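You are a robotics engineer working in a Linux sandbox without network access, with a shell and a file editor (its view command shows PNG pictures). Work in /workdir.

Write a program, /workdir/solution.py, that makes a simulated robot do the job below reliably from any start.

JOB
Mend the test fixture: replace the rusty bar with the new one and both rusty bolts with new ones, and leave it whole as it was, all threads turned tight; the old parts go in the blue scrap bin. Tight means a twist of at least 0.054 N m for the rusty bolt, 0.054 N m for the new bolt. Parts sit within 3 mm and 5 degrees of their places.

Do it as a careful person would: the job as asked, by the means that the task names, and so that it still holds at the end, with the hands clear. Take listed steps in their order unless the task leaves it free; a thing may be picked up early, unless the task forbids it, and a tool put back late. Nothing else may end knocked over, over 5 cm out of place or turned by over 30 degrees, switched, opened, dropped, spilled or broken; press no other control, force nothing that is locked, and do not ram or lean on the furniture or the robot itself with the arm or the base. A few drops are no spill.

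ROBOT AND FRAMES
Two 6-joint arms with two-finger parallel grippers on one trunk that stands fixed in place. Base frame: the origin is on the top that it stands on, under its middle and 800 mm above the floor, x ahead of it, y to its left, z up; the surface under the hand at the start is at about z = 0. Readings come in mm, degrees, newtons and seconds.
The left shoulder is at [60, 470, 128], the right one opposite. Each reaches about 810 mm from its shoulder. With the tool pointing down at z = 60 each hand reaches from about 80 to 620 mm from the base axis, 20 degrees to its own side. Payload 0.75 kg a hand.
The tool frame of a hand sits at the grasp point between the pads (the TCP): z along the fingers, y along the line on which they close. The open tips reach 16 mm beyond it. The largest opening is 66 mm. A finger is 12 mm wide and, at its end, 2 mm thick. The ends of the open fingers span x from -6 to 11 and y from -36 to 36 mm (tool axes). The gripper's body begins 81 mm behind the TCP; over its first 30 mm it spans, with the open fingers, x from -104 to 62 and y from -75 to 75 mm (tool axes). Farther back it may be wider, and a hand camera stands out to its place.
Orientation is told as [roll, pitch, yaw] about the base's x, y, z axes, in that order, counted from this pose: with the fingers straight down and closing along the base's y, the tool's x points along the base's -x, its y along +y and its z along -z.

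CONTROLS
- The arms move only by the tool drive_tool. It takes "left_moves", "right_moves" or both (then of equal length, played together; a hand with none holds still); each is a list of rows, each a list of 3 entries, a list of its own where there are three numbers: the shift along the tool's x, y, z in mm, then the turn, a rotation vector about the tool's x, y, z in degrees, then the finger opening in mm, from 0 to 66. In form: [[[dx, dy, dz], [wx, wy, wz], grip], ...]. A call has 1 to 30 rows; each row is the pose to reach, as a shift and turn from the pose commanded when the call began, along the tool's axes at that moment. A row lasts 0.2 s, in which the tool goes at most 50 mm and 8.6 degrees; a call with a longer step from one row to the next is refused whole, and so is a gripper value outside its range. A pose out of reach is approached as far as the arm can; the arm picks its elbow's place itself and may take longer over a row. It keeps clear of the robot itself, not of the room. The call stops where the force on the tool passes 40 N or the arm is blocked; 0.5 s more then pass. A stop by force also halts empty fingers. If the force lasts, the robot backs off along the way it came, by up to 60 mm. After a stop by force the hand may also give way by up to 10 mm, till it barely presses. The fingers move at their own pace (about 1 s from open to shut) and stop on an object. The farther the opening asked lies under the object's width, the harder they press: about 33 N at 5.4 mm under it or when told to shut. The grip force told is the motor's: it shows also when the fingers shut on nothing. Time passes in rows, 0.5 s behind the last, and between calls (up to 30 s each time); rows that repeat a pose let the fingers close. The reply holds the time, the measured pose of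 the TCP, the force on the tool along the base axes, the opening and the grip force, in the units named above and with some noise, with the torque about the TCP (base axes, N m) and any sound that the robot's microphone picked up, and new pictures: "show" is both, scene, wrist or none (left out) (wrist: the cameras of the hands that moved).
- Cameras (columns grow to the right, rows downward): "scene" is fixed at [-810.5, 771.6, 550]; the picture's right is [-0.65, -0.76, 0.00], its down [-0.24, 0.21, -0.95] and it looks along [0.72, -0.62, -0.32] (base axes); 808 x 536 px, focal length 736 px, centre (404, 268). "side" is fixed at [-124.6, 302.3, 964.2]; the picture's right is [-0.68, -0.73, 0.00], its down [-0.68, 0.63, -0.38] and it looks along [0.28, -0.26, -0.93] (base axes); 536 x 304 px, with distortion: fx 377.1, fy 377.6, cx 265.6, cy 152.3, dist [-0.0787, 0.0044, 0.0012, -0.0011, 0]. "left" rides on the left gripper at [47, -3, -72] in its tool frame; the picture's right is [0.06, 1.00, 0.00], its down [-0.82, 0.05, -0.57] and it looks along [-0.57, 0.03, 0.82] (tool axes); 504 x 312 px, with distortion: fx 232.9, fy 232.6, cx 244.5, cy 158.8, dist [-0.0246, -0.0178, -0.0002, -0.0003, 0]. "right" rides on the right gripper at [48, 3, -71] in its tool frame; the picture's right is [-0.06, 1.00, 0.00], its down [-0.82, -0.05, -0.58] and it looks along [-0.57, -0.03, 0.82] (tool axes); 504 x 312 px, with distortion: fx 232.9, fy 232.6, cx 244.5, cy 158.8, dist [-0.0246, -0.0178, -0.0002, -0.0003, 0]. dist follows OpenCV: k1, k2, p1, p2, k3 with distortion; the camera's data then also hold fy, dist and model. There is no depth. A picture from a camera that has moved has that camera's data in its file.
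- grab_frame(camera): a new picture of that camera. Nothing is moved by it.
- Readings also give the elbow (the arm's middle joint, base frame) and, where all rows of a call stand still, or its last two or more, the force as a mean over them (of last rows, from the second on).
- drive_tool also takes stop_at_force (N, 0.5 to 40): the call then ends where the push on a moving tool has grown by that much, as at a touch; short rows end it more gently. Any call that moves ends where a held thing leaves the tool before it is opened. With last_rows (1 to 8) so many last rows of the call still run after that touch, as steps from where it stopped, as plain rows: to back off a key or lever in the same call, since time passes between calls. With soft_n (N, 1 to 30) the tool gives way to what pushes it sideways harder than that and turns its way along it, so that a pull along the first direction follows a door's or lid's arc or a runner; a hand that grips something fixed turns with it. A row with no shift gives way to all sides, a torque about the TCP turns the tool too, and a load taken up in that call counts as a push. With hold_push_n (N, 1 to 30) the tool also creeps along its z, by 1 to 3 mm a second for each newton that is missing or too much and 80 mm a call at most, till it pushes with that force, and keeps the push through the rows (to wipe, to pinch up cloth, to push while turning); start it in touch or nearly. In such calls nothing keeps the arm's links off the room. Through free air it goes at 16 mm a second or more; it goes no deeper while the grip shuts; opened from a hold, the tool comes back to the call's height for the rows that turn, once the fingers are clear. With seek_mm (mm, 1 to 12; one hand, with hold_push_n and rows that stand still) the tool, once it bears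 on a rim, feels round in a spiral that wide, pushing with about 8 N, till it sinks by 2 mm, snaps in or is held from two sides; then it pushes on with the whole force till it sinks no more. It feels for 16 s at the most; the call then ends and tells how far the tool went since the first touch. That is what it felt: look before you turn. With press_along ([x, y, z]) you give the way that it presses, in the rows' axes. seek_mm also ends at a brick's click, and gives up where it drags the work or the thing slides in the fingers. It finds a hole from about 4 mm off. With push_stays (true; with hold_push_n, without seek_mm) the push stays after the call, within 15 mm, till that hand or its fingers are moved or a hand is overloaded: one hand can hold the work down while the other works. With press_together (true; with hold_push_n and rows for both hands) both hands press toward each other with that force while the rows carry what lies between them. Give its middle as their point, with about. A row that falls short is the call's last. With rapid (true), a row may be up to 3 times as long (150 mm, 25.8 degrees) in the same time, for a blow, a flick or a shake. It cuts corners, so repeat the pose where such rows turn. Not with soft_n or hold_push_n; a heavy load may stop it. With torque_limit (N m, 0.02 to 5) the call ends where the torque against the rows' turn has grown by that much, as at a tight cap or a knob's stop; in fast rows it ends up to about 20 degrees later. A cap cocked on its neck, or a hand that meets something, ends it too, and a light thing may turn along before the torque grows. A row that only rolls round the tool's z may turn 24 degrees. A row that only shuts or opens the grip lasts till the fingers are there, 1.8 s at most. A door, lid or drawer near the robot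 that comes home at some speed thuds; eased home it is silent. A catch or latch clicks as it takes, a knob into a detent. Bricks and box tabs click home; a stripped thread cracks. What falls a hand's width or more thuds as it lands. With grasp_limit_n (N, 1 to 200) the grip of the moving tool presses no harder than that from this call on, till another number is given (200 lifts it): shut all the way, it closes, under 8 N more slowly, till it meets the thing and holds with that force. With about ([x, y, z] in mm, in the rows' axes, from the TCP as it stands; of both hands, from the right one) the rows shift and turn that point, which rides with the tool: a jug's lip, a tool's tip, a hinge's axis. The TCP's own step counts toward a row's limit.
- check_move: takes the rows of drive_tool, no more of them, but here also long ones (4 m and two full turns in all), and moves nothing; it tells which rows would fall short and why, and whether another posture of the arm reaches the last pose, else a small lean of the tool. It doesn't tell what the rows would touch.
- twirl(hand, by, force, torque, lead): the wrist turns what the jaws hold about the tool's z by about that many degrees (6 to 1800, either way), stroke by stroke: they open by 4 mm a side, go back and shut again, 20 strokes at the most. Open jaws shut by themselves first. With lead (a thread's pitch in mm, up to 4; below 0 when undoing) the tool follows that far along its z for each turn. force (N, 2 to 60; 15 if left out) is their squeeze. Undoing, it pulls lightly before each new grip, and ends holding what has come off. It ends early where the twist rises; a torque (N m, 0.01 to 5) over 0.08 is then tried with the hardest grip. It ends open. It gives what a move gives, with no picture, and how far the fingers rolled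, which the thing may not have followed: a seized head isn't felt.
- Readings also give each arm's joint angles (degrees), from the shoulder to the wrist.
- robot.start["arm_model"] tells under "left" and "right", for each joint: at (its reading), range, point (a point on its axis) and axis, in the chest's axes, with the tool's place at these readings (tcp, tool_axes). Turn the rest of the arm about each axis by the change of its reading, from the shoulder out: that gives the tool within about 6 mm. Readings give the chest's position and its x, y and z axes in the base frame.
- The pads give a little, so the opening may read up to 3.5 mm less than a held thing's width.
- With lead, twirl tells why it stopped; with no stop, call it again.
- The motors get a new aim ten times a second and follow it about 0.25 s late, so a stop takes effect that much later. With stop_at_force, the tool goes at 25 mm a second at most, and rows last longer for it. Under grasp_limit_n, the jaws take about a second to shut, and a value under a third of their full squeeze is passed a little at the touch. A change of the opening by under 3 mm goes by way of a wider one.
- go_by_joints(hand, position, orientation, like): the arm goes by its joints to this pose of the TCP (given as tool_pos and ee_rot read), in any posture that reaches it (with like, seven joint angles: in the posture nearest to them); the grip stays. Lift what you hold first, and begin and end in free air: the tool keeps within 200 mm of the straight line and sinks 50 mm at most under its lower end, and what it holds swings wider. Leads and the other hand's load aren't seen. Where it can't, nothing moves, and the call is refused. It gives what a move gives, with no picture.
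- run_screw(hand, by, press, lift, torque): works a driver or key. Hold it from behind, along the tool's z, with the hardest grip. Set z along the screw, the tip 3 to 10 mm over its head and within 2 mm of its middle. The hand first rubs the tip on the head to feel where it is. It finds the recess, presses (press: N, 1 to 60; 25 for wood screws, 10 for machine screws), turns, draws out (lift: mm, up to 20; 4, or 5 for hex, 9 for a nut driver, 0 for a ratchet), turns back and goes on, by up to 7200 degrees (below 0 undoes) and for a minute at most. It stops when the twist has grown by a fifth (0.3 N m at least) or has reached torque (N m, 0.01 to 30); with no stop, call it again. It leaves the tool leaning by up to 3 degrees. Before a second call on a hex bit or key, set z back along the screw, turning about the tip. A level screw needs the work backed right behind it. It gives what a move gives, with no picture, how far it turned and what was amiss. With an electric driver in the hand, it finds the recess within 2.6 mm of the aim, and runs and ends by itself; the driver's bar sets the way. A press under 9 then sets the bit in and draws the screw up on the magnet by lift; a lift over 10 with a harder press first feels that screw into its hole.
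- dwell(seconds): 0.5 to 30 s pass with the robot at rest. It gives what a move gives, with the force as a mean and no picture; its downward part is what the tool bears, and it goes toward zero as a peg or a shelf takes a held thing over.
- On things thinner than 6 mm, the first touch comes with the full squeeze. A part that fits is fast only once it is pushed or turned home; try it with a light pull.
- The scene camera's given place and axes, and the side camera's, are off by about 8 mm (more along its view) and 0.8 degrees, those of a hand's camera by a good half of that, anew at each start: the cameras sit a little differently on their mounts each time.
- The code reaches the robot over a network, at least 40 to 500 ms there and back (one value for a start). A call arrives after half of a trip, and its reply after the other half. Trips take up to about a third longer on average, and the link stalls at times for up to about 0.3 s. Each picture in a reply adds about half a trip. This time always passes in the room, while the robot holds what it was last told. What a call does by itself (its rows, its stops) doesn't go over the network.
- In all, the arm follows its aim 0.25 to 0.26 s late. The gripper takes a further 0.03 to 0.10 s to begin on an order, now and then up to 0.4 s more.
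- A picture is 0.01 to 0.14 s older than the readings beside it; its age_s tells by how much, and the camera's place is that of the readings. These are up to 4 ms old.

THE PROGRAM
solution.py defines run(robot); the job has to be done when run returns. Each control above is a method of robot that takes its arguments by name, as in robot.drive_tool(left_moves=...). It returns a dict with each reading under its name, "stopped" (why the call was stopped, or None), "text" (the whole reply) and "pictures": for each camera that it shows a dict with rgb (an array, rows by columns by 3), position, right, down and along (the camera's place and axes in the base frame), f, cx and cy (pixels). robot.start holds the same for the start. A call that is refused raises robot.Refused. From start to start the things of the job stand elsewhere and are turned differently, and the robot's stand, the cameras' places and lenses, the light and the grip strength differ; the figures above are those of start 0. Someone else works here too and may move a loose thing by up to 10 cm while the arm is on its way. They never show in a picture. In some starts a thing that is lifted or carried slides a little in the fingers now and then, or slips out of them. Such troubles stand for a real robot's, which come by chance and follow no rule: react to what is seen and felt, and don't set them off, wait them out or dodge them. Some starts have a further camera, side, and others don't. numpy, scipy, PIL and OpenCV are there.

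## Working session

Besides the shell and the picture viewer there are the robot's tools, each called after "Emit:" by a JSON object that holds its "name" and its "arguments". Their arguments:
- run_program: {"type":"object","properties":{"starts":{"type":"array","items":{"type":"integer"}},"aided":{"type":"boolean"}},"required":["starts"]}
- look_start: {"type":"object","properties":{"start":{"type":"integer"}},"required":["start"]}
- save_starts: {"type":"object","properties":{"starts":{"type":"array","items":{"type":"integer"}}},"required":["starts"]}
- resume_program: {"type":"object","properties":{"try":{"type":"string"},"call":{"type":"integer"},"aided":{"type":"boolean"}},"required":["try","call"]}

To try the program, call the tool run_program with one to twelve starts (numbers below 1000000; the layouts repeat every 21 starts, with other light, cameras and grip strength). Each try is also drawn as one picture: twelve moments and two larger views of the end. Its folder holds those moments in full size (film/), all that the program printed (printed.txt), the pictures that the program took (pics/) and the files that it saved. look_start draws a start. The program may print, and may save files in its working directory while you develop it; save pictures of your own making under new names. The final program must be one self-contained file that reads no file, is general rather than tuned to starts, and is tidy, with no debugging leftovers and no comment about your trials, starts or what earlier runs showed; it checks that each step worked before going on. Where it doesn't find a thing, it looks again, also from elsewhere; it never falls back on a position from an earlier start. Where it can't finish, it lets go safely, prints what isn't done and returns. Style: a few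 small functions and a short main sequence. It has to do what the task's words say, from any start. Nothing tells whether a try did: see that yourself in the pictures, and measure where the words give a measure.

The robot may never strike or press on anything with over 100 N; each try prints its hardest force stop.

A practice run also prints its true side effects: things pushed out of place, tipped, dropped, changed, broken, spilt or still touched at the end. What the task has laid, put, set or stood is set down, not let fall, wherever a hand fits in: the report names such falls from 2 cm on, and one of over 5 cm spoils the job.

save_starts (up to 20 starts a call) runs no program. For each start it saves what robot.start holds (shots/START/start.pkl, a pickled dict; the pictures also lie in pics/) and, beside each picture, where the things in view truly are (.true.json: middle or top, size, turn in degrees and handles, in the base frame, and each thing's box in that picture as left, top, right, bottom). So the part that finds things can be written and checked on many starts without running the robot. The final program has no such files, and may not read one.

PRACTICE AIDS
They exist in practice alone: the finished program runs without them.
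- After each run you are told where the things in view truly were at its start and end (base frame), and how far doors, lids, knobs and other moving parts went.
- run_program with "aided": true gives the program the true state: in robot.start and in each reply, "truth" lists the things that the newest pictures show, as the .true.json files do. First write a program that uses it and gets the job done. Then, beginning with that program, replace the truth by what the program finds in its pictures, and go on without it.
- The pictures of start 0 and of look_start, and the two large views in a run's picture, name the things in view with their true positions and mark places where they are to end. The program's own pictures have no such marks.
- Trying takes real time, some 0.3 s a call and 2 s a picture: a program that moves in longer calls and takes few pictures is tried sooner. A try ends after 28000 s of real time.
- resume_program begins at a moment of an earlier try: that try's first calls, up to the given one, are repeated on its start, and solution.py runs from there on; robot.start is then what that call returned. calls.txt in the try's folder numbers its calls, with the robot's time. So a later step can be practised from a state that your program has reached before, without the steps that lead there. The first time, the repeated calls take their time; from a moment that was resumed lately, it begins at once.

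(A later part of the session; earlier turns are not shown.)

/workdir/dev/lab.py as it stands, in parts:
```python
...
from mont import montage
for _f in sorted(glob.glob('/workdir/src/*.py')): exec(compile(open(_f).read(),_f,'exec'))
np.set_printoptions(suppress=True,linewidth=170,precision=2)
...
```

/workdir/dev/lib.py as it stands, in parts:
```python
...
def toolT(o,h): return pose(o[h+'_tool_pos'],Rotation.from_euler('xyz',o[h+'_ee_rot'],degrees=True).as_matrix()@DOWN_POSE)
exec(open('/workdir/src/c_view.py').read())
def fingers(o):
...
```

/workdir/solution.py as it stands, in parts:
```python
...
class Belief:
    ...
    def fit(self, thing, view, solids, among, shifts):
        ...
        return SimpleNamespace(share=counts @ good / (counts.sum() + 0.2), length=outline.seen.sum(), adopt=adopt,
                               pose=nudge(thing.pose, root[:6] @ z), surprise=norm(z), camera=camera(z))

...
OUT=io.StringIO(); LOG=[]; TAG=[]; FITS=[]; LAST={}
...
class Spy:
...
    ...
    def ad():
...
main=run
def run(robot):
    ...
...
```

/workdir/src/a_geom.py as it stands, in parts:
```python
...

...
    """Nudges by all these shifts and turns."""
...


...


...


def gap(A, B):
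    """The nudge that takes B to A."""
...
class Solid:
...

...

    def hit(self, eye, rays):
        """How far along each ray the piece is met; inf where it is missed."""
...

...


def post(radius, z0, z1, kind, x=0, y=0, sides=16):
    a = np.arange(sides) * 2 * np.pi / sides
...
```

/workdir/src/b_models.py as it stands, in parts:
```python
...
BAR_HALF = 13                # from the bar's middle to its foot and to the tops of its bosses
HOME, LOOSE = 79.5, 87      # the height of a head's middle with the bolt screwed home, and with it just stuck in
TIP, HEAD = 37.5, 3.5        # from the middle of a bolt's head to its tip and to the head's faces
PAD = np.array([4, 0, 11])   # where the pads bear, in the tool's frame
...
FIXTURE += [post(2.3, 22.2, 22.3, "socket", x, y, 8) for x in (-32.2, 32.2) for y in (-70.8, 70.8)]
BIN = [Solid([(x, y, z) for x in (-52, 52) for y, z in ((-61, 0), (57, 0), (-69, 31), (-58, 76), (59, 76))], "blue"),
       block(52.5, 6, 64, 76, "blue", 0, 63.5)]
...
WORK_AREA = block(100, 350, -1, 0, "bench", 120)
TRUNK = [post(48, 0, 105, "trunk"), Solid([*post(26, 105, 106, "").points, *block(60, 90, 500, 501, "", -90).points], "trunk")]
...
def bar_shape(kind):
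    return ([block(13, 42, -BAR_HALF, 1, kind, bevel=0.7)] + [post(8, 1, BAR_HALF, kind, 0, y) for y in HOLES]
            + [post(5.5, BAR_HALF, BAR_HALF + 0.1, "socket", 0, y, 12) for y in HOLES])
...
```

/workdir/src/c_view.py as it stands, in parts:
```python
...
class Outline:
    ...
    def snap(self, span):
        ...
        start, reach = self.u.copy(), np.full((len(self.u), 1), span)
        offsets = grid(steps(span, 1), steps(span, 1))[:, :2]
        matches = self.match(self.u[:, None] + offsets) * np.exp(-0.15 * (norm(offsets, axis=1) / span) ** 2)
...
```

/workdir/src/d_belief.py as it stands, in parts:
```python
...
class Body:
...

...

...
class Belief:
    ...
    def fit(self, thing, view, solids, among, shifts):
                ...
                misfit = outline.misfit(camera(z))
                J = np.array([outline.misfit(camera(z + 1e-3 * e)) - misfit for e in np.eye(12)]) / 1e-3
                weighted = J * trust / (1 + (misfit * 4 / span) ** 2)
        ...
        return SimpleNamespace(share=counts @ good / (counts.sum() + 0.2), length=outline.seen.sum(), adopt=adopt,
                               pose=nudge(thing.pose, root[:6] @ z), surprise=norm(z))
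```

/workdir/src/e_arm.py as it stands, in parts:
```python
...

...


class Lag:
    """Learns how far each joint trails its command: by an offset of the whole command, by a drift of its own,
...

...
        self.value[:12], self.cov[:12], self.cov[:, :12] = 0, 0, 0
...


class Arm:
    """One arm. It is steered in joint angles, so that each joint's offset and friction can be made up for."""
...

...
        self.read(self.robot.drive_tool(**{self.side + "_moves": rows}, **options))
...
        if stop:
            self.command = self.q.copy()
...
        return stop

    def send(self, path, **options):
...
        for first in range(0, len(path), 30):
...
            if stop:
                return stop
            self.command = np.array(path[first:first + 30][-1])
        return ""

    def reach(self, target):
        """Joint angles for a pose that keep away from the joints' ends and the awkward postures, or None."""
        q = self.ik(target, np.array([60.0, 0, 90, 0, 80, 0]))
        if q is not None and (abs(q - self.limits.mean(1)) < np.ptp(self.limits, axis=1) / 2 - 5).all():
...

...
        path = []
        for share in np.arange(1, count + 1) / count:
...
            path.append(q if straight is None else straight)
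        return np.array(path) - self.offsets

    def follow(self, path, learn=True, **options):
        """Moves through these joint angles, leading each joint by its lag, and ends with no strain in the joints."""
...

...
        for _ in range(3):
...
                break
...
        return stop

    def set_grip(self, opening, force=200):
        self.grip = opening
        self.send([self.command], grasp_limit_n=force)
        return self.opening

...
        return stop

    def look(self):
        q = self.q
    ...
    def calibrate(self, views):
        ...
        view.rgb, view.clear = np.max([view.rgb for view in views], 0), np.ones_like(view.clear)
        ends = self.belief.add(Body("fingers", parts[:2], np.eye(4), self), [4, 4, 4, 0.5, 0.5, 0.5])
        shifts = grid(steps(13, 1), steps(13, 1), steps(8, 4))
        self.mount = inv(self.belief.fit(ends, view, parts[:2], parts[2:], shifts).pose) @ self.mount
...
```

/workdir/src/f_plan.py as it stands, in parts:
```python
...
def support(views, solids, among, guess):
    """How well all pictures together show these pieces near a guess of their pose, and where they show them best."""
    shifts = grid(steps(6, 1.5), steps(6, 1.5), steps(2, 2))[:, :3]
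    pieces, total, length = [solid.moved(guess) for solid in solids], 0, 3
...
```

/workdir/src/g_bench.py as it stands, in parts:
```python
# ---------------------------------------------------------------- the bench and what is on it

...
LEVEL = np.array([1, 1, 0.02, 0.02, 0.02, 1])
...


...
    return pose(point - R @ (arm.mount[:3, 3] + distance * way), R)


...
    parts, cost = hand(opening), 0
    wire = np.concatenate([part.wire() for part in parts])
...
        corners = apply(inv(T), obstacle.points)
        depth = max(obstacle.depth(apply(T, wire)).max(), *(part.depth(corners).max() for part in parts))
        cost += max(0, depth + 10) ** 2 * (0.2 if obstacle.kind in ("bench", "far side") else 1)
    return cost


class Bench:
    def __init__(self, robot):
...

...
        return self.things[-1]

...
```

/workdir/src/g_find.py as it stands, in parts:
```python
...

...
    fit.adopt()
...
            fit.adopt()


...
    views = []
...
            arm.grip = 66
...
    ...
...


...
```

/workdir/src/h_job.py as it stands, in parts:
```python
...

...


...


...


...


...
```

```bash
cd /workdir && cp -r src tmp/src_pre && python - <<'E'
def sub(f,a,b,n=1):
    s=open(f).read(); assert a in s,(f,a); open(f,'w').write(s.replace(a,b) if n==0 else s.replace(a,b,n))
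def between(f,a,b,new):
    s=open(f).read(); i=s.index(a); j=s.index(b,i) if b else len(s); open(f,'w').write(s[:i]+new+s[j:])
G='src/a_geom.py'
between(G,'def grid(','def gap(','''def grid(x=(0,), y=(0,), z=(0,), pitch=(0,), yaw=(0,)):
    """Nudges by all these shifts and turns."""
    return np.array(list(itertools.product(x, y, z, (0,), pitch, yaw)), float)


def steps(reach, step):
    return np.linspace(-reach, reach, 2 * round(reach / step) + 1)


def around(reach, yaw=(0,)):
    return grid(steps(reach, 1.5), steps(reach, 1.5), yaw=yaw)


''')
between(G,'    def moved(self','    def hit(','''    def moved(self, T):
        other = copy.copy(self)
        other.points, other.middle, other.ends = (apply(T, X) for X in (self.points, self.middle, self.ends))
        other.faces, other.planes = self.faces @ inv(T), self.planes @ inv(T)
        return other

''')
between(G,'def block(','def post(','''def block(half_x, half_y, z0, z1, kind, x=0, y=0, bevel=0):
    half, middle = np.array([half_x, half_y, (z1 - z0) / 2]), (x, y, (z0 + z1) / 2)
    corners = [middle + (half - cut) * signs for signs in itertools.product((-1, 1), repeat=3) for cut in bevel * (1 - np.eye(3))]
    return Solid(np.unique(corners, axis=0), kind)


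''')
M='src/b_models.py'
between(M,'BIN = ','WORK_AREA','''BIN = [Solid([(x, y, z) for x in (-52, 52) for y, z in ((-61, 0), (57, 0), (-69, 31), (-58, 76), (59, 76))], "blue"),
       block(52.5, 6, 64, 76, "blue", 0, 63.5)]
BIN_WALLS = [block(1, 58, 0, 76, "", x) for x in (-51, 51)] + [block(51, 1, 0, 76, "", 0, 57), block(51, 3, 0, 32, "", 0, -64)]
''')
sub(M,'block(13, 42, -BAR_HALF, 1, kind)','block(13, 42, -BAR_HALF, 1, kind, bevel=0.7)')
sub('src/c_view.py','grid(*[np.arange(-span, span + 1)] * 2)[:, :2]','grid(steps(span, 1), steps(span, 1))[:, :2]')
sub('src/c_view.py','''               "board": ramp(b - r, 0.06, 0.14) * ramp(light, -0.55, -0.35) * (1 - blue),
 ''','')
sub('src/c_view.py','"board": (0.7, 0.2, -0.6), ','')
sub('src/f_plan.py','grid(np.arange(-6, 7, 1.5), np.arange(-6, 7, 1.5), (-2, 0, 2))','grid(steps(6, 1.5), steps(6, 1.5), steps(2, 2))')
D='src/d_belief.py'
sub(D,'''z + 0.01 * e)) - misfit for e in np.eye(12)]) / 0.01''','''z + 1e-3 * e)) - misfit for e in np.eye(12)]) / 1e-3''')
A='src/e_arm.py'
sub(A,'grid(np.arange(-13, 14), np.arange(-13, 14), np.arange(-8, 9, 4))','grid(steps(13, 1), steps(13, 1), steps(8, 4))')
between(A,'    def restart(self):','class Arm','''    def restart(self, spread):
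        """After a stop the command is where the tool is, to within so many mm."""
        self.value[:12], self.cov[:12], self.cov[:, :12] = 0, 0, 0
        self.cov[:6, :6] = np.diag(np.repeat([spread, spread / 5], 3) ** 2)


''')
between(A,'    def send(self','    def follow(','''    def drive(self, moves, **options):
        """Plays moves of the tool from the pose last commanded. Gives the reason of a stop, or an empty text."""
        rows = [[T[:3, 3].round(3).tolist(), np.round(turn, 3).tolist(), float(self.grip)] for T, turn in moves]
        self.read(self.robot.drive_tool(**{self.side + "_moves": rows}, **options))
        stop = self.reply["stopped"] or "out of reach" * ("out of reach" in self.reply["text"])
        if stop:
            self.command = self.q.copy()
            self.lag.restart(1 if self.reply["stopped"] else 4)
        return stop

    def send(self, path, **options):
        """Commands these joint angles, one set for each row."""
        for first in range(0, len(path), 30):
            moves = [inv(self.fk(self.command)[0]) @ self.fk(q)[0] for q in path[first:first + 30]]
            stop = self.drive([(T, rotvec(T)) for T in moves], **options)
            if stop:
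                return stop
            self.command = np.array(path[first:first + 30][-1])
        return ""

    def reach(self, target):
        """Joint angles for a pose that keep away from the joints' ends and the awkward postures, or None."""
        q = self.ik(target, np.array([60.0, 0, 90, 0, 80, 0]))
        if q is not None and (abs(q - self.limits.mean(1)) < np.ptp(self.limits, axis=1) / 2 - 5).all():
            return q if q[1] > -52 and q[2] > 38 and q[4] > 20 and abs(q[3]) < 110 else None

    def line(self, target, speed, bow=0):
        """Joint angles, one set for each row, that take the tool to a pose: straight, or bowed away from the trunk."""
        start, goal = self.q + self.offsets, self.reach(target)
        goal = self.ik(target, start) if goal is None else goal
        if goal is None:
            raise Miss(f"the {self.side} arm does not reach that far")
        rates = [self.fk(start + (goal - start) * share)[1] @ (goal - start) for share in (0, 0.5, 1)]
        count = np.ceil(max(max((norm(v[:3]) + 2 * bow) / (0.2 * speed), norm(v[3:]) / 6.5) for v in rates) + 1e-6)
        path = []
        for share in np.arange(1, count + 1) / count:
            q = start + (goal - start) * share
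            point = self.place[:3, 3] * (1 - share) + target[:3, 3] * share + (bow * np.sin(np.pi * share), 0, 0)
            straight = self.ik(pose(point, self.fk(q)[0][:3, :3]), q)
            path.append(q if straight is None else straight)
        return np.array(path) - self.offsets

''')
between(A,'    def trim(self','    def look(','''    def settle(self, target, within=1.0, speed=60):
        """Goes to a pose and, with the three large joints, makes up for what its position is off."""
        stop = self.go(target, speed)
        for _ in range(3):
            miss = gap(target, self.place)[:3]
            if stop or norm(miss / within) < 1:
                break
            stop = self.follow([self.q + np.r_[np.linalg.solve(self.fk(self.q)[1][:3, :3], 0.8 * miss), 0, 0, 0]])
        return stop

    def set_grip(self, opening, force=200):
        self.grip = opening
        self.send([self.command], grasp_limit_n=force)
        return self.opening

    def roll(self, angle, **options):
        """Turns the tool about its own axis, once the fingers are where they are told to be."""
        turns = np.linspace(0, angle, int(abs(angle) / 22.5 + 1.999))
        stop = self.drive([(np.eye(4), (0, 0, turn)) for turn in turns], **options)
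        if not stop:
            self.command = self.ik(self.fk(self.command)[0] @ flat(0, 0, 0, angle), self.q)
        return stop

''')
sub(A,'class Lag:','''class Miss(Exception):
    """A step has not worked out."""


class Lag:''')

open('src/g_bench.py','w').write('''# ---------------------------------------------------------------- the bench and what is on it

CARRY_HEIGHT = 160
LEVEL = np.array([1, 1, 0.02, 0.02, 0.02, 1])
UNKNOWN = pose((0, 0, -1000))


def looking_at(arm, point, R, distance, aside=0):
    """The tool's pose, turned as R, that shows a point from that far: between open fingers, or beside shut ones."""
    way = (rot((0, -12 if aside else -24, 0)) @ rot((aside, 0, 0)))[:, 2]
    return pose(point - R @ (arm.mount[:3, 3] + distance * way), R)


def crowding(poses, opening, obstacles):
    """A cost for how near the hand comes to these pieces at these poses."""
    parts, cost = hand(opening), 0
    wire = np.concatenate([part.wire() for part in parts])
    for T, obstacle in itertools.product(poses, obstacles):
        corners = apply(inv(T), obstacle.points)
        depth = max(obstacle.depth(apply(T, wire)).max(), *(part.depth(corners).max() for part in parts))
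        cost += max(0, depth + 10) ** 2 * (0.2 if obstacle.kind in ("bench", "far side") else 1)
    return cost


class Bench:
    def __init__(self, robot):
        self.belief, self.things, self.blanks, self.busy, self.surveys = Belief(), [], [], None, 0
        self.arms = self.left, self.right = [Arm(robot, side, self.belief) for side in ("left", "right")]
        self.fixture = self.add("test fixture", FIXTURE, np.eye(4))
        self.bin = self.add("scrap bin", BIN)
        self.old_bar = self.add("rusty bar", bar_shape("rust"), SEAT, self.fixture)
        self.new_bar = self.add("new bar", bar_shape("brass"))
        self.old_bolts = [self.add("rusty bolt", bolt_shape("rust"), flat(0, y, HOME, 0), self.fixture) for y in HOLES]
        self.new_bolts = [self.add("new bolt", bolt_shape("steel")) for _ in HOLES]

    def add(self, name, solids, T=UNKNOWN, carrier=None):
        self.things.append(self.belief.add(Body(name, solids, T, carrier), np.zeros(6)))
        return self.things[-1]

    def load(self, carrier):
        return [thing for thing in self.things if thing.carrier is carrier]

    @property
    def bars(self):
        """The bar that is on the fixture, if any."""
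        return [thing for thing in self.load(self.fixture) if "bar" in thing.name]

    def strain(self, arm, T, opening, but=None):
        """A cost for having the tool at this pose: for the arm's posture and for what the hand comes near."""
        q = arm.reach(T)
        if q is None:
            return np.inf
        obstacles = SURROUNDINGS + [wall.moved(self.bin.place) for wall in BIN_WALLS]
        obstacles += [piece for thing in self.things if thing not in (but, self.bin) and thing.carrier not in self.arms
                      for piece in thing.pieces() if piece.kind not in ("socket", "insert")]
        return crowding([T], opening, obstacles) + 0.2 * abs(q[5]) + 0.3 * abs(q[3]) + max(0, 70 - q[2])

    def travel(self, arm, target):
        """Brings an arm to a pose by way of the carrying height, round the trunk, with the other arm out of its way."""
        if self.busy not in (None, arm):
            self.park(self.busy)
        self.busy, way = arm, gap(target, arm.place)
        far = norm(way[:2]) > 30 or norm(way[3:]) > 40
        lifts = [raised(T, CARRY_HEIGHT - T[2, 3]) for T in (arm.place, target) if far and T[2, 3] < CARRY_HEIGHT - 5]
        for goal in lifts + [target]:
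            for bow in (0, 40, 80):
                path = arm.line(goal, 160, bow)
                if crowding([arm.fk(q + arm.offsets)[0] for q in path[2:-2]], arm.grip, TRUNK) < 10:
                    break
            check(arm.follow(path))

    def park(self, arm):
        self.travel(arm, pose((160, 320 * arm.sign, 230), facing(0)))
        self.busy = None

    def view(self, arm, point, turns, distance):
        """Takes a picture of a point with the tool turned in one of these ways; the first ones are preferred."""
        arm.grip = 0 if self.load(arm) else 66
        options = [looking_at(arm, point, R, distance, aside) for R in turns for aside in ((0,) if arm.grip else (-27, 27))]
        costs = [self.strain(arm, T, arm.grip) + 25 * k for k, T in enumerate(options)]
        if min(costs) > 900:
            raise Miss("there is no room for a look")
        self.travel(arm, options[np.argmin(costs)])
        return arm.look()

    def fit(self, thing, view, shifts, together=()):
        """Fits a thing to a picture, together with these things on it; all others only hide parts of it."""
        own = [thing, *together]
        near = [other for other in self.things if other not in own and norm(gap(other.place, thing.place)[:3]) < 220]
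        solids, among = ([piece for other in group for piece in other.pieces(thing.place)] for group in (own, near))
        return self.belief.fit(thing, view, solids, among, shifts)

    def measure(self, thing, view, spread, shifts, least=0.45):
        """Corrects a thing's pose from a picture. False if it isn't seen near where it was thought to be."""
        fit = self.fit(self.belief.loosen(thing, spread), view, shifts)
        if fit.share > least:
            fit.adopt()
        return fit.share > least


def check(stop):
    if stop:
        raise Miss(stop)
''')
sub(M,'TIP, HEAD = 37.5, 3.5 ','HOME, LOOSE = 79.5, 87      # the height of a head\'s middle with the bolt screwed home, and with it just stuck in\nTIP, HEAD = 37.5, 3.5 ')
sub(D,'''    def __init__(self, name, solids, T):
        self.name, self.solids, self.pose, self.carrier = name, solids, T, None''','''    def __init__(self, name, solids, T, carrier):
        self.name, self.solids, self.pose, self.carrier = name, solids, T, carrier''')
sub(A,'''Body("fingers", parts[:2], np.eye(4)), [4, 4, 4, 0.5, 0.5, 0.5])
        ends.carrier = self
''','''Body("fingers", parts[:2], np.eye(4), self), [4, 4, 4, 0.5, 0.5, 0.5])
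''')
sub('src/g_find.py','''    return best[0]
''','''

def find_fixture(bench, views):
    """Finds the fixture in one arm's pictures, which also tells how far that arm's readings are off."""
    fixture, fits = bench.fixture, []
    layers = [("dark", 50, FIXTURE[1:2])] + [(bar.solids[0].kind, 70, bar.solids[:1]) for bar in bench.bars]
    for view in views[-2:]:
        for T in by_colour([view], layers, np.arange(-90, 90, 6), 2):
            shift = np.r_[gap(T, fixture.pose)[:5] * (1, 1, 0, 0, 0), wrap(heading(T[:3, 0]) - heading(fixture.pose[:3, 0]), 180)]
            fits.append((bench.fit(fixture, view, shift + around(12, steps(6, 3)), bench.bars), view))
    fit, first = max(fits, key=lambda pair: pair[0].share * min(pair[0].length, 150) * (pair[0].pose[0, 3] < 240))
    if fit.share < 0.5:
        raise Miss("the fixture is not to be seen")
    fit.adopt()
    for view in views[::-1]:
        fit = bench.fit(fixture, view, around(3), bench.bars)
        if view is not first and fit.share > 0.5:
            fit.adopt()


def survey(bench):
    """Looks the bench over with each free hand, from other places each time, and finds all that stands on it."""
    x, z = ((130, 230), (170, 210), (115, 260))[bench.surveys % 3]
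    bench.surveys += 1
    bench.belief.loosen(bench.fixture, [100, 100, 0, 0, 0, 30])
    views = []
    for arm in bench.arms:
        if not bench.load(arm):
            arm.grip = 66
            for y in (350, 280, 210, 140, 70):
                bench.travel(arm, pose((x, y * arm.sign, z), facing(-90 * arm.sign)))
                views.append(arm.look())
            if arm.white is None:
                arm.calibrate(views[-5:])
            find_fixture(bench, views[-5:])
    placed = [bench.fixture, *bench.load(bench.fixture)]
    for thing in bench.things:
        if thing.carrier is None and thing is not bench.fixture:
            locate(bench, thing, views, placed)
            placed.append(thing)


def measure_fixture(bench, view, together):
    """Corrects the fixture's pose from a picture; it may have been pushed since it was last seen."""
    for spread, shifts in ((0.4, around(3)), (8, around(13.5, steps(6, 3)))):
        fit = bench.fit(bench.belief.loosen(bench.fixture, spread * LEVEL), view, shifts, together)
        if fit.share > 0.5 and fit.surprise < 5:
            return fit.adopt()
    raise Miss("the fixture is not where it was")


def inspect(bench, arm):
    """Looks along the fixture and measures it, and how its bar lies on it."""
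    turns = [facing(-90 * arm.sign, pitch) for pitch in (0, 20, 35)]
    view = bench.view(arm, apply(bench.fixture.place, (0, 0, 50)), turns, 215)
    measure_fixture(bench, view, [])
    for bar in bench.bars:
        if not bench.measure(bar, view, 1.5 * LEVEL, around(4.5)):
            raise Miss(f"the {bar.name} is not seen on its seat")
''')
open('src/h_job.py','w').write('''# ---------------------------------------------------------------- picking and placing

def width(thing):
    return 17 if "bolt" in thing.name else 26


def grasps(thing):
    """The tool's poses, in the thing's frame, by which it can be held; each with a cost."""
    if "bar" in thing.name:
        options = [(yaw, pitch, cost) for yaw in (-90, 90) for pitch, cost in ((25, 0), (0, 10), (45, 40), (-20, 40))]
    elif upright(thing.place):
        options = [(yaw, pitch, cost) for yaw in range(0, 360, 60) for pitch, cost in ((25, 0), (0, 80), (45, 60))]
    else:
        options = [(heading(-thing.place[2, :2]), pitch, cost) for pitch, cost in ((52, 0), (40, 20), (65, 30), (84, 60))]
    return [(pose(R=facing(yaw, pitch)) @ pose(-PAD), cost) for yaw, pitch, cost in options]


def best_place(bench, arm, thing, held, places):
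    """The cost of the place for a held thing that suits the arm best, and which of these places that is."""
    costs = [bench.strain(arm, place @ inv(held), width(thing) + 8, thing) for place in places]
    return min(costs), np.argmin(costs)


def plan_grasp(bench, thing, places, arms):
    """The arm and the grasp that suit best both for picking a thing up and for bringing it to one of these places."""
    options = [(cost + bench.strain(arm, thing.place @ grasp, width(thing) + 16, thing), arm, grasp)
               for arm in arms for grasp, cost in grasps(thing)]
    best = 1500, None, None
    for cost, arm, grasp in sorted(options, key=lambda option: option[0]):
        if cost < best[0]:
            cost += best_place(bench, arm, thing, inv(grasp), places)[0]
            best = min(best, (cost, arm, grasp), key=lambda option: option[0])
    if best[1] is None:
        bench.blanks.append(thing.place[:2, 3])
        raise Miss(f"there is no room to take hold of the {thing.name}")
    return best[1:]


def observe(bench, thing, view):
    if thing.carrier is bench.fixture:
        measure_fixture(bench, view, bench.bars)
    elif not bench.measure(thing, view, freedom(thing), around(9)):
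        bench.blanks.append(thing.place[:2, 3])
        raise Miss(f"the {thing.name} is not where it was seen")


def holds(arm, thing):
    return -4 < arm.opening - width(thing) < 3.5


def take(bench, arm, thing, held, height):
    """Shuts the fingers on a thing that lies between them as held says, and lifts it."""
    arm.set_grip(0)
    if not holds(arm, thing):
        raise Miss(f"the fingers have not closed on the {thing.name}")
    bench.belief.reset(thing, nudge(held, np.r_[0, -held[1, 3], 0, 0, 0, 0]), [1.5, 0.3, 1.5, 1, 3, 1.5], arm)
    check(arm.go(raised(arm.place, height), speed=50, learn=False))


def measure_held(bench, thing, view):
    """Finds how a thing lies in the fingers; it may have slid."""
    slides = (0.4, grid(x=steps(2, 1), z=steps(2, 1))), (5, grid(x=steps(9, 1.5), z=steps(9, 1.5), pitch=steps(18, 6)))
    for spread, shifts in slides:
        fit = bench.fit(bench.belief.loosen(thing, np.multiply([1, 0.05, 1, 0.2, 2, 0.2], spread)), view, shifts)
        if holds(thing.carrier, thing) and fit.share > 0.5 and fit.surprise < 5:
            return fit.adopt()
    raise Miss(f"the {thing.name} is not seen in the fingers")


def pick(bench, thing, places):
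    arm, grasp = plan_grasp(bench, thing, places, bench.arms)
    if thing.carrier is bench.fixture:
        inspect(bench, arm)
    else:
        R = (thing.place @ grasp)[:3, :3]
        turns = [R] + [facing(heading(-R[:, 0]) + turn) for turn in (0, -45, 45, -90, 90)]
        observe(bench, thing, bench.view(arm, thing.place[:3, 3], turns, 170))
        arm, grasp = plan_grasp(bench, thing, places, [arm])
    arm.grip = 50
    bench.travel(arm, raised(thing.place @ grasp, 28))
    observe(bench, thing, arm.look())
    arm.set_grip(width(thing) + 16)
    check(arm.settle(thing.place @ grasp, 1.3))
    take(bench, arm, thing, pose((inv(arm.place) @ thing.place)[:3, 3], grasp[:3, :3].T), 35)


def let_go(bench, thing, by, carrier, T):
    """Opens the fingers by so much and draws the hand up, leaving the thing at T on its new carrier."""
    arm = thing.carrier
    if not holds(arm, thing):
        raise Miss(f"the {thing.name} has left the fingers")
    arm.set_grip(width(thing) + by)
    bench.belief.reset(thing, T, np.zeros(6), carrier)
    arm.go(raised(arm.place, 30), speed=80, learn=False)


def set_down(bench, thing, places, carrier):
    """Lowers a held thing onto the best of these places and lets it go."""
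    arm = thing.carrier
    place = places[best_place(bench, arm, thing, thing.pose, places)[1]]
    tool = place @ inv(thing.pose)
    bench.travel(arm, raised(tool, 125))
    check(arm.go(raised(tool, 12), speed=80, learn=False))
    arm.go(tool, speed=30, learn=False)
    let_go(bench, thing, 6, carrier, inv(carrier.place) @ place if carrier else place)
    arm.go(raised(arm.place, 90))


def bin_places(bench, thing):
    """Places on the floor of the bin: the bolts stand at its low front, the bar lies along its middle."""
    if "bar" in thing.name:
        return [bench.bin.place @ flat(0, 8, 3 + BAR_HALF, yaw) for yaw in (0, 180)]
    x = -28 if thing is bench.old_bolts[0] else 28
    return [bench.bin.place @ flat(x, -38, 3 + TIP, yaw) for yaw in range(0, 360, 30)]


def view_bin(bench, arm):
    """Measures the bin. Gives the picture."""
    turns = [facing(yaw) for yaw in (90, 45, 0, -45, -90)]
    view = bench.view(arm, apply(bench.bin.place, (0, 0, 40)), turns, 260)
    if not bench.measure(bench.bin, view, 3 * LEVEL, around(9, steps(4, 4))):
        raise Miss("the bin is not where it was")
    return view


def scrap(bench, thing):
    """Takes a rusty part off the fixture, or from where it has fallen, and sets it down in the bin."""
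    if thing.carrier is bench.fixture and "bolt" in thing.name:
        unscrew(bench, thing)
    elif thing.carrier in (None, bench.fixture):
        pick(bench, thing, bin_places(bench, thing))
    if thing.carrier in bench.arms:
        arm = thing.carrier
        measure_held(bench, thing, view_bin(bench, arm))
        set_down(bench, thing, bin_places(bench, thing), bench.bin)
        view = arm.look()
        if (view.tint("rust") * view.mask(bench.bin.pieces()) * view.clear).sum() < 40:
            thing.carrier = None
            raise Miss(f"the {thing.name} is not seen in the bin")


def seats(bench):
    return [bench.fixture.place @ SEAT @ flat(0, 0, 0, yaw) for yaw in (0, 180)]


def off_seat(bar):
    """How far the bar's ends are from the middle of their seat, across it or along it."""
    ends = np.array([(0, y, 0) for y in HOLES])
    return abs(apply(inv(SEAT) @ bar.pose, ends) - ends)[:, :2].max()


def lay_bar(bench, bar):
    arm = bar.carrier
    way = best_place(bench, arm, bar, bar.pose, seats(bench))[1]

    def tool(height):
        return raised(seats(bench)[way], height) @ inv(bar.pose)

    if norm(gap(arm.place, tool(35))[:3]) > 15:
        view = bench.view(arm, apply(bench.fixture.place, (0, 0, 50)), [tool(0)[:3, :3]], 200)
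        measure_held(bench, bar, view)
        measure_fixture(bench, view, [])
    bench.travel(arm, tool(22))
    measure_held(bench, bar, arm.look())
    check(arm.settle(tool(7), (0.7, 0.7, 2), 40))
    check(arm.go(tool(-2), speed=20, learn=False))
    let_go(bench, bar, 12, bench.fixture, SEAT)


def fit_bar(bench, bar):
    """Lays the new bar on its seat, and again until it is seen from both ends to lie between the lips."""
    for _ in range(5):
        if bar.carrier not in bench.arms:
            pick(bench, bar, seats(bench))
        arms = sorted(bench.arms, key=lambda arm: arm is not bar.carrier)
        lay_bar(bench, bar)
        for arm in arms:
            inspect(bench, arm)
            if off_seat(bar) > 1.8:
                break
        else:
            return
    raise Miss("the new bar does not lie on its seat")
''')
open('src/i_bolts.py','w').write('''# ---------------------------------------------------------------- bolts

TAPS = [(0, 0), (0, 0), (1.2, 0), (-1.2, 0), (0, 1.2), (0, -1.2), (2.2, 0), (-2.2, 0), (1.2, 1.2), (-1.2, -1.2)]


def hole_at(bench, hole, height):
    """The point on the axis of one of the bar's holes at this height over the fixture's foot."""
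    return apply(bench.bars[0].place, (0, hole, height - SEAT[2, 3]))


def over_head(bench, bolt, yaw, height=0, centred=False):
    """The tool's pose for turning a bolt: on its axis, or with its head in the middle of the pads."""
    return pose(apply(bench.fixture.place, (*bolt.pose[:2, 3], HOME + height)), facing(yaw)) @ pose((-PAD[0] * centred, 0, -13.5))


def view_head(bench, arm, bolt):
    """Looks at a bolt from just above it, and measures how high a new one stands and how it is turned."""
    arm.grip = 40
    bench.travel(arm, over_head(bench, bolt, 90, 28))
    view = arm.look()
    measure_fixture(bench, view, bench.bars)
    if "new" in bolt.name:
        bench.belief.reset(bolt, flat(*bolt.pose[:2, 3], (HOME + LOOSE) / 2, 0), [0.3, 0.3, 4, 0.3, 0.3, 20], bench.fixture)
        if not bench.measure(bolt, view, 0, grid(z=steps(6, 0.75), yaw=steps(30, 7.5))):
            raise Miss("the new bolt is not seen in its hole")
    arm.grip = 30


def grip_head(arm, force):
    if not 15.2 < arm.set_grip(0, force) < 20:
        raise Miss("the fingers have not closed on the bolt's head")


def stroke(bench, arm, bolt, sense):
    """Turns a bolt half a turn, in (sense 1) or out (-1). True if it stopped the hand."""
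    start, arm.grip = 30 + 90 * sense, 30
    check(arm.roll(wrap(heading(-arm.place[:3, 0]) - 30) + 30 - start))
    target = pose(over_head(bench, bolt, start)[:3, 3], arm.place[:3, :3])
    if norm(gap(target, arm.place)[:3] / (1.5, 1.5, 1.2)) > 1:
        check(arm.settle(target, (1.5, 1.5, 1.2)))
    grip_head(arm, 15)
    stop = arm.roll(180 * sense, torque_limit=0.1 if sense > 0 else 0.4)
    if "torque" not in stop:
        check(stop)
    return bool(stop)


def wrench(bench, arm, bolt, start, end, **options):
    """Turns a bolt slowly, with its head in the middle of the pads. Gives the reason of a stop."""
    check(arm.settle(over_head(bench, bolt, start, centred=True)))
    grip_head(arm, 20)
    stop = arm.go(over_head(bench, bolt, end, centred=True), speed=2, learn=False, **options)
    arm.set_grip(30)
    return stop


def comes_out(bench, arm, bolt):
    """Pulls lightly at a bolt while undoing it a little more. True if it follows."""
    arm.set_grip(30)
    check(arm.settle(over_head(bench, bolt, 60, 5, True), 1.3))
    grip_head(arm, 12)
    target = over_head(bench, bolt, 90, 13, True)
    if arm.go(target, speed=10, learn=False) or gap(target, arm.place)[2] > 3.5 or not holds(arm, bolt):
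        arm.set_grip(30)
        check(arm.go(over_head(bench, bolt, 90)))
        return False
    return True


def unscrew(bench, bolt):
    arm = bench.right
    inspect(bench, arm)
    for strokes in (11, 3, 4):
        view_head(bench, arm, bolt)
        check(wrench(bench, arm, bolt, 60, 120))
        for _ in range(strokes):
            stroke(bench, arm, bolt, -1)
        if comes_out(bench, arm, bolt):
            return take(bench, arm, bolt, pose(PAD, facing(0).T), 50)
    raise Miss("the rusty bolt does not come out")


def over_hole(bench, hole):
    return [pose(hole_at(bench, hole, HOME - HEAD + TIP), rot((0, 0, yaw))) for yaw in range(0, 360, 30)]


def find_hole(bench, bolt, tool):
    """Taps a held bolt down on a hole, looking anew each time, till its tip goes in. Gives the tap that did it."""
    arm = bolt.carrier
    for tap in TAPS:
        check(arm.go(tool(8), speed=60))
        view = arm.look()
        measure_held(bench, bolt, view)
        measure_fixture(bench, view, bench.bars)
        aside = pose(rot((0, 0, heading(-arm.place[:3, 0]))) @ (*tap, 0))
        check(arm.settle(aside @ tool(3), (0.7, 0.7, 2)))
        check(arm.go(aside @ tool(-6), speed=15, learn=False))
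        if gap(arm.place, tool(-6))[2] < 3:
            return aside
        check(arm.go(raised(arm.place, 6), learn=False))
    raise Miss("the new bolt does not go into its hole")


def insert(bench, bolt, hole):
    """Picks a new bolt up and sticks it through the bar, down to the mouth of the thread."""
    if bolt.carrier is None:
        pick(bench, bolt, over_hole(bench, hole))
    if bolt.carrier in bench.arms:
        arm = bolt.carrier
        measure_held(bench, bolt, arm.look())
        way = best_place(bench, arm, bolt, bolt.pose, over_hole(bench, hole))[1]

        def tool(height):
            return raised(over_hole(bench, hole)[way], height) @ inv(bolt.pose)

        bench.travel(arm, tool(35))
        view = arm.look()
        measure_held(bench, bolt, view)
        measure_fixture(bench, view, bench.bars)
        aside = find_hole(bench, bolt, tool)
        check(arm.go(aside @ tool(-24), speed=25, learn=False))
        let_go(bench, bolt, 12, bench.fixture, flat(0, hole, LOOSE, 0))


def tighten(bench, arm, bolt):
    """Turns a bolt that is down by its flats. True if it stops the hand and is then seen to have stood still."""
    flats = heading(bolt.place[:3, 0])
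    start = 100 + wrap(flats - 100, 60)
    stop = wrench(bench, arm, bolt, start, start - 70, torque_limit=0.13)
    view_head(bench, arm, bolt)
    return "torque" in stop and abs(wrap(heading(bolt.place[:3, 0]) - flats, 60)) < 8


def screw(bench, bolt):
    arm, resists = bench.right, False
    inspect(bench, arm)
    view_head(bench, arm, bolt)
    for _ in range(10):
        if resists and bolt.pose[2, 3] < HOME + 1.5:
            if tighten(bench, arm, bolt):
                return
        else:
            check(arm.go(over_head(bench, bolt, 120), speed=60))
            resists = any(stroke(bench, arm, bolt, 1) for _ in range(6))
            arm.set_grip(30)
            check(arm.go(raised(arm.place, 20), learn=False))
            view_head(bench, arm, bolt)
    raise Miss("the new bolt does not get tight")
''')
open('src/j_main.py','w').write('''# ---------------------------------------------------------------- the job

def withdraw(bench):
    """After a miss: notes what the hands have lost, opens those that are empty and draws them up."""
    for arm in bench.arms:
        for thing in bench.load(arm):
            if not holds(arm, thing):
                in_bin = "rusty" in thing.name and (abs((inv(bench.bin.place) @ thing.place)[:2, 3]) < 45).all()
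                bench.belief.reset(thing, UNKNOWN, np.zeros(6), bench.bin if in_bin else None)
        if not bench.load(arm):
            arm.set_grip(max(arm.opening + 6, 30) if arm.opening < 60 else 66)
        if arm.place[2, 3] < CARRY_HEIGHT:
            arm.go(raised(arm.place, CARRY_HEIGHT - arm.place[2, 3]), speed=80, learn=False)


def persist(bench, step, *args):
    """Does a step; after each miss the bench is looked over anew and the step is taken up again. True if it worked."""
    for attempt in range(6):
        try:
            if attempt:
                withdraw(bench)
                if step is not survey:
                    survey(bench)
            step(bench, *args)
            return True
        except (Miss, bench.left.robot.Refused) as miss:
            print(f"Trouble: {miss}.")
    return False


def clear_hands(bench):
    """Sets down what a hand still holds, on a free part of the bench, and takes both hands away."""
    withdraw(bench)
    for arm in bench.arms:
        for thing in bench.load(arm):
            height = TIP if "bolt" in thing.name else BAR_HALF
            set_down(bench, thing, [flat(x, y * arm.sign, height, yaw) for x in (60, 130, 200) for y in (160, 260, 360)
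                                    for yaw in range(0, 360, 90)], None)
        bench.park(arm)


def run(robot):
    bench = Bench(robot)
    bench.busy = bench.right
    job = [("finding the parts", survey)]
    job += [(f"scrapping rusty bolt {k}", scrap, bolt) for k, bolt in enumerate(bench.old_bolts, 1)]
    job += [("scrapping the rusty bar", scrap, bench.old_bar), ("fitting the new bar", fit_bar, bench.new_bar)]
    job += [(f"putting in new bolt {k}", insert, *pair) for k, pair in enumerate(zip(bench.new_bolts, HOLES), 1)]
    job += [(f"tightening new bolt {k}", screw, bolt) for k, bolt in enumerate(bench.new_bolts, 1)]
    while job and persist(bench, *job[0][1:]):
        job.pop(0)
    try:
        clear_hands(bench)
    except (Miss, robot.Refused) as miss:
        print(f"The hands could not be cleared: {miss}.")
    print("Not done: " + ", ".join(name for name, *_ in job) + "." if job else "The fixture is mended.")
''')
E
cat > dev/harness.py <<'E'
import pickle,traceback,io,builtins,time
np.set_printoptions(suppress=True,linewidth=170,precision=2)
OUT=io.StringIO(); LOG=[]; TAG=[]; FITS=[]; LAST={}
def note(*a): builtins.print(f"{LAST.get('t',0):6.1f} {len(LOG):4d}",*a,file=OUT); open('out.txt','w').write(OUT.getvalue())
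def print(*a): note('PRINT',*a); builtins.print(f"{LAST.get('t',0):.0f}s call {len(LOG)} {'/'.join(TAG)}",*a)
class Spy:
    def __init__(s,robot):
        s.r=robot; s.start=robot.start; s.Refused=robot.Refused; LAST.update(robot.start)
    def __getattr__(s,name):
        def f(**k):
            o=getattr(s.r,name)(**k); LOG.append((name,'/'.join(TAG),k,o)); LAST.update(o)
            odd=[l[:150] for l in o['text'].split('\n') if any(w in l for w in('sound','hear','crack','stopped','short','thud'))]
            if odd: note('  !',TAG[-1:] ,odd)
            return o
        return f
def things(name,o=None): return [(t['centre'],t.get('yaw'),t.get('tilt')) for t in (o or LAST).get('truth',[]) if t['name'].endswith(name) and 'centre' in t]
def traced(f,loud=True):
    @functools.wraps(f)
    def g(*a,**k):
        TAG.append(f.__name__)
        if loud: note('>',f.__name__,*[getattr(x,'name',getattr(x,'side',x)) for x in a[1:] if isinstance(x,(Body,Arm,int,float,str))])
        try: r=f(*a,**k)
        finally: TAG.pop()
        if loud and isinstance(r,(bool,np.bool_,str)): note('<',f.__name__,r)
        return r
    return g
def where(thing,o=None):
    tr=sorted(things(thing.name,o),key=lambda t:norm(np.subtract(t[0],thing.place[:3,3])))
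    s=f'at {thing.place[:3,3].round(1)} {heading(thing.place[:3,0]):.0f} {angle_between(thing.place[:3,2],UP):.1f}'
    if thing.carrier: s+=f' rel {thing.pose[:3,3].round(1)} {rotvec(thing.pose).round(1) if isinstance(thing.carrier,Body) else round(heading(-thing.pose[[2,0],2]),1)}'
    return s+''.join(f' T{t}' for t in tr[:1])
_fit=Belief.fit
def fit(self,thing,view,solids,among,shifts):
    r=_fit(self,thing,view,solids,among,shifts); A=view.owner; adopt=r.adopt
    rec=dict(name=thing.name,pic=getattr(view,'index',None),tag='/'.join(TAG),share=r.share,n=r.length,surprise=r.surprise,solids=[(s.points,s.kind) for s in solids],among=[(s.points,s.kind) for s in among],before=thing.camera(view),after=r.camera,clear=np.packbits(view.clear),white=A.white,side=A.side,adopted=False); FITS.append(rec); k=len(FITS)-1
    def ad():
        b=thing.camera(view); adopt(); rec['adopted']=True
        if 'find_fixture' not in TAG: note(f'    fit{k} {thing.name} {r.share:.2f}/{r.length}/{r.surprise:.1f} d',gap(inv(thing.camera(view)),inv(b))[:3].round(1),where(thing,view.reply))
    if (r.share<=.5 or r.surprise>=5) and 'find_fixture' not in TAG: note(f'    poor{k} {thing.name} {r.share:.2f}/{r.length}/{r.surprise:.1f}')
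    r.adopt=ad; return r
Belief.fit=fit
_look=Arm.look
def look(self):
    v=_look(self); v.q=self.q; v.index=len(LOG)-1; v.reply=LOG[-1][3]; return v
Arm.look=look
def say(A,tag='',target=None):
    note('   ',tag,A.place[:3,3].round(1) if target is None else gap(A.place,target).round(1),'F',A.force.round(1),'Tz',A.torque[2],'op',A.opening)
_go=Arm.go
def go(self,target,*a,**k):
    r=_go(self,target,*a,**k); e=gap(self.place,target)
    if not k.get('learn',True) or norm(e[:3])>4: say(self,'go',target)
    return r
Arm.go=go
_settle=Arm.settle
def settle(self,target,*a,**k):
    n=len(LOG); r=_settle(self,target,*a,**k); note('    settle',len(LOG)-n,gap(self.place,target).round(1)); return r
Arm.settle=settle
_loc=locate
def locate(bench,thing,views,placed):
    _loc(bench,thing,views,placed); note('    located',thing.name,where(thing,{'truth':[t for v in views for t in v.reply.get('truth',[])]}))
_ff=find_fixture
def find_fixture(bench,views):
    k=len(FITS); _ff(bench,views); note('    fixture',*[f"{f['share']:.2f}{'*'*f['adopted']}" for f in FITS[k:]],where(bench.fixture),views[0].owner.offsets.round(1))
_pg=plan_grasp
def plan_grasp(bench,thing,places,arms):
    arm,g=_pg(bench,thing,places,arms); T=thing.place@g; note('    plan',arm.side,round(heading(-T[:3,0])),round(angle_between(-T[:3,2],UP))); return arm,g
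_st=stroke
def stroke(bench,arm,bolt,sense):
    n=len(LOG); r=_st(bench,arm,bolt,sense); ops=[l[3][arm.side+'_opening'] for l in LOG[n:]]
    note('    stroke',len(LOG)-n,gap(arm.place,over_head(bench,bolt,0))[:3].round(1),ops[-2:],arm.force.round(0),arm.torque[2]); return r
for _n in 'survey pick scrap unscrew screw fit_bar lay_bar insert find_hole wrench inspect comes_out tighten set_down withdraw view_head take'.split(): globals()[_n]=traced(globals()[_n])
for _n in 'stroke find_fixture view_bin'.split(): globals()[_n]=traced(globals()[_n],False)
main=run
def run(robot):
    t0=time.process_time()
    try: main(Spy(robot))
    except Exception: traceback.print_exc(file=OUT); builtins.print('CRASH',traceback.format_exc()[-400:])
    finally: note('cpu',round(time.process_time()-t0)); pickle.dump((robot.start,LOG),open('log.pkl','wb')); pickle.dump(FITS,open('fits.pkl','wb'))
E
cat > dev/mk.py <<'E'
import sys,glob
files=sorted(glob.glob('/workdir/src/*.py'))+([] if sys.argv[1:]==['final'] else ['/workdir/dev/harness.py']+sys.argv[1:])
s='\n\n'.join(open(f).read() for f in files)
if sys.argv[1:]!=['final']: s=s.replace('surprise=norm(z))','surprise=norm(z), camera=camera(z))')
open('/workdir/solution.py','w').write(s)
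E
python dev/mk.py && python -c "import solution" && python -m pyflakes solution.py 2>&1 | head; wc -l src/*
```

```text
python3.13: No module named pyflakes
  151 src/a_geom.py
   51 src/b_models.py
  156 src/c_view.py
   83 src/d_belief.py
  197 src/e_arm.py
   90 src/f_plan.py
  103 src/g_bench.py
  109 src/g_find.py
  183 src/h_job.py
  148 src/i_bolts.py
   56 src/j_main.py
 1327 total
```

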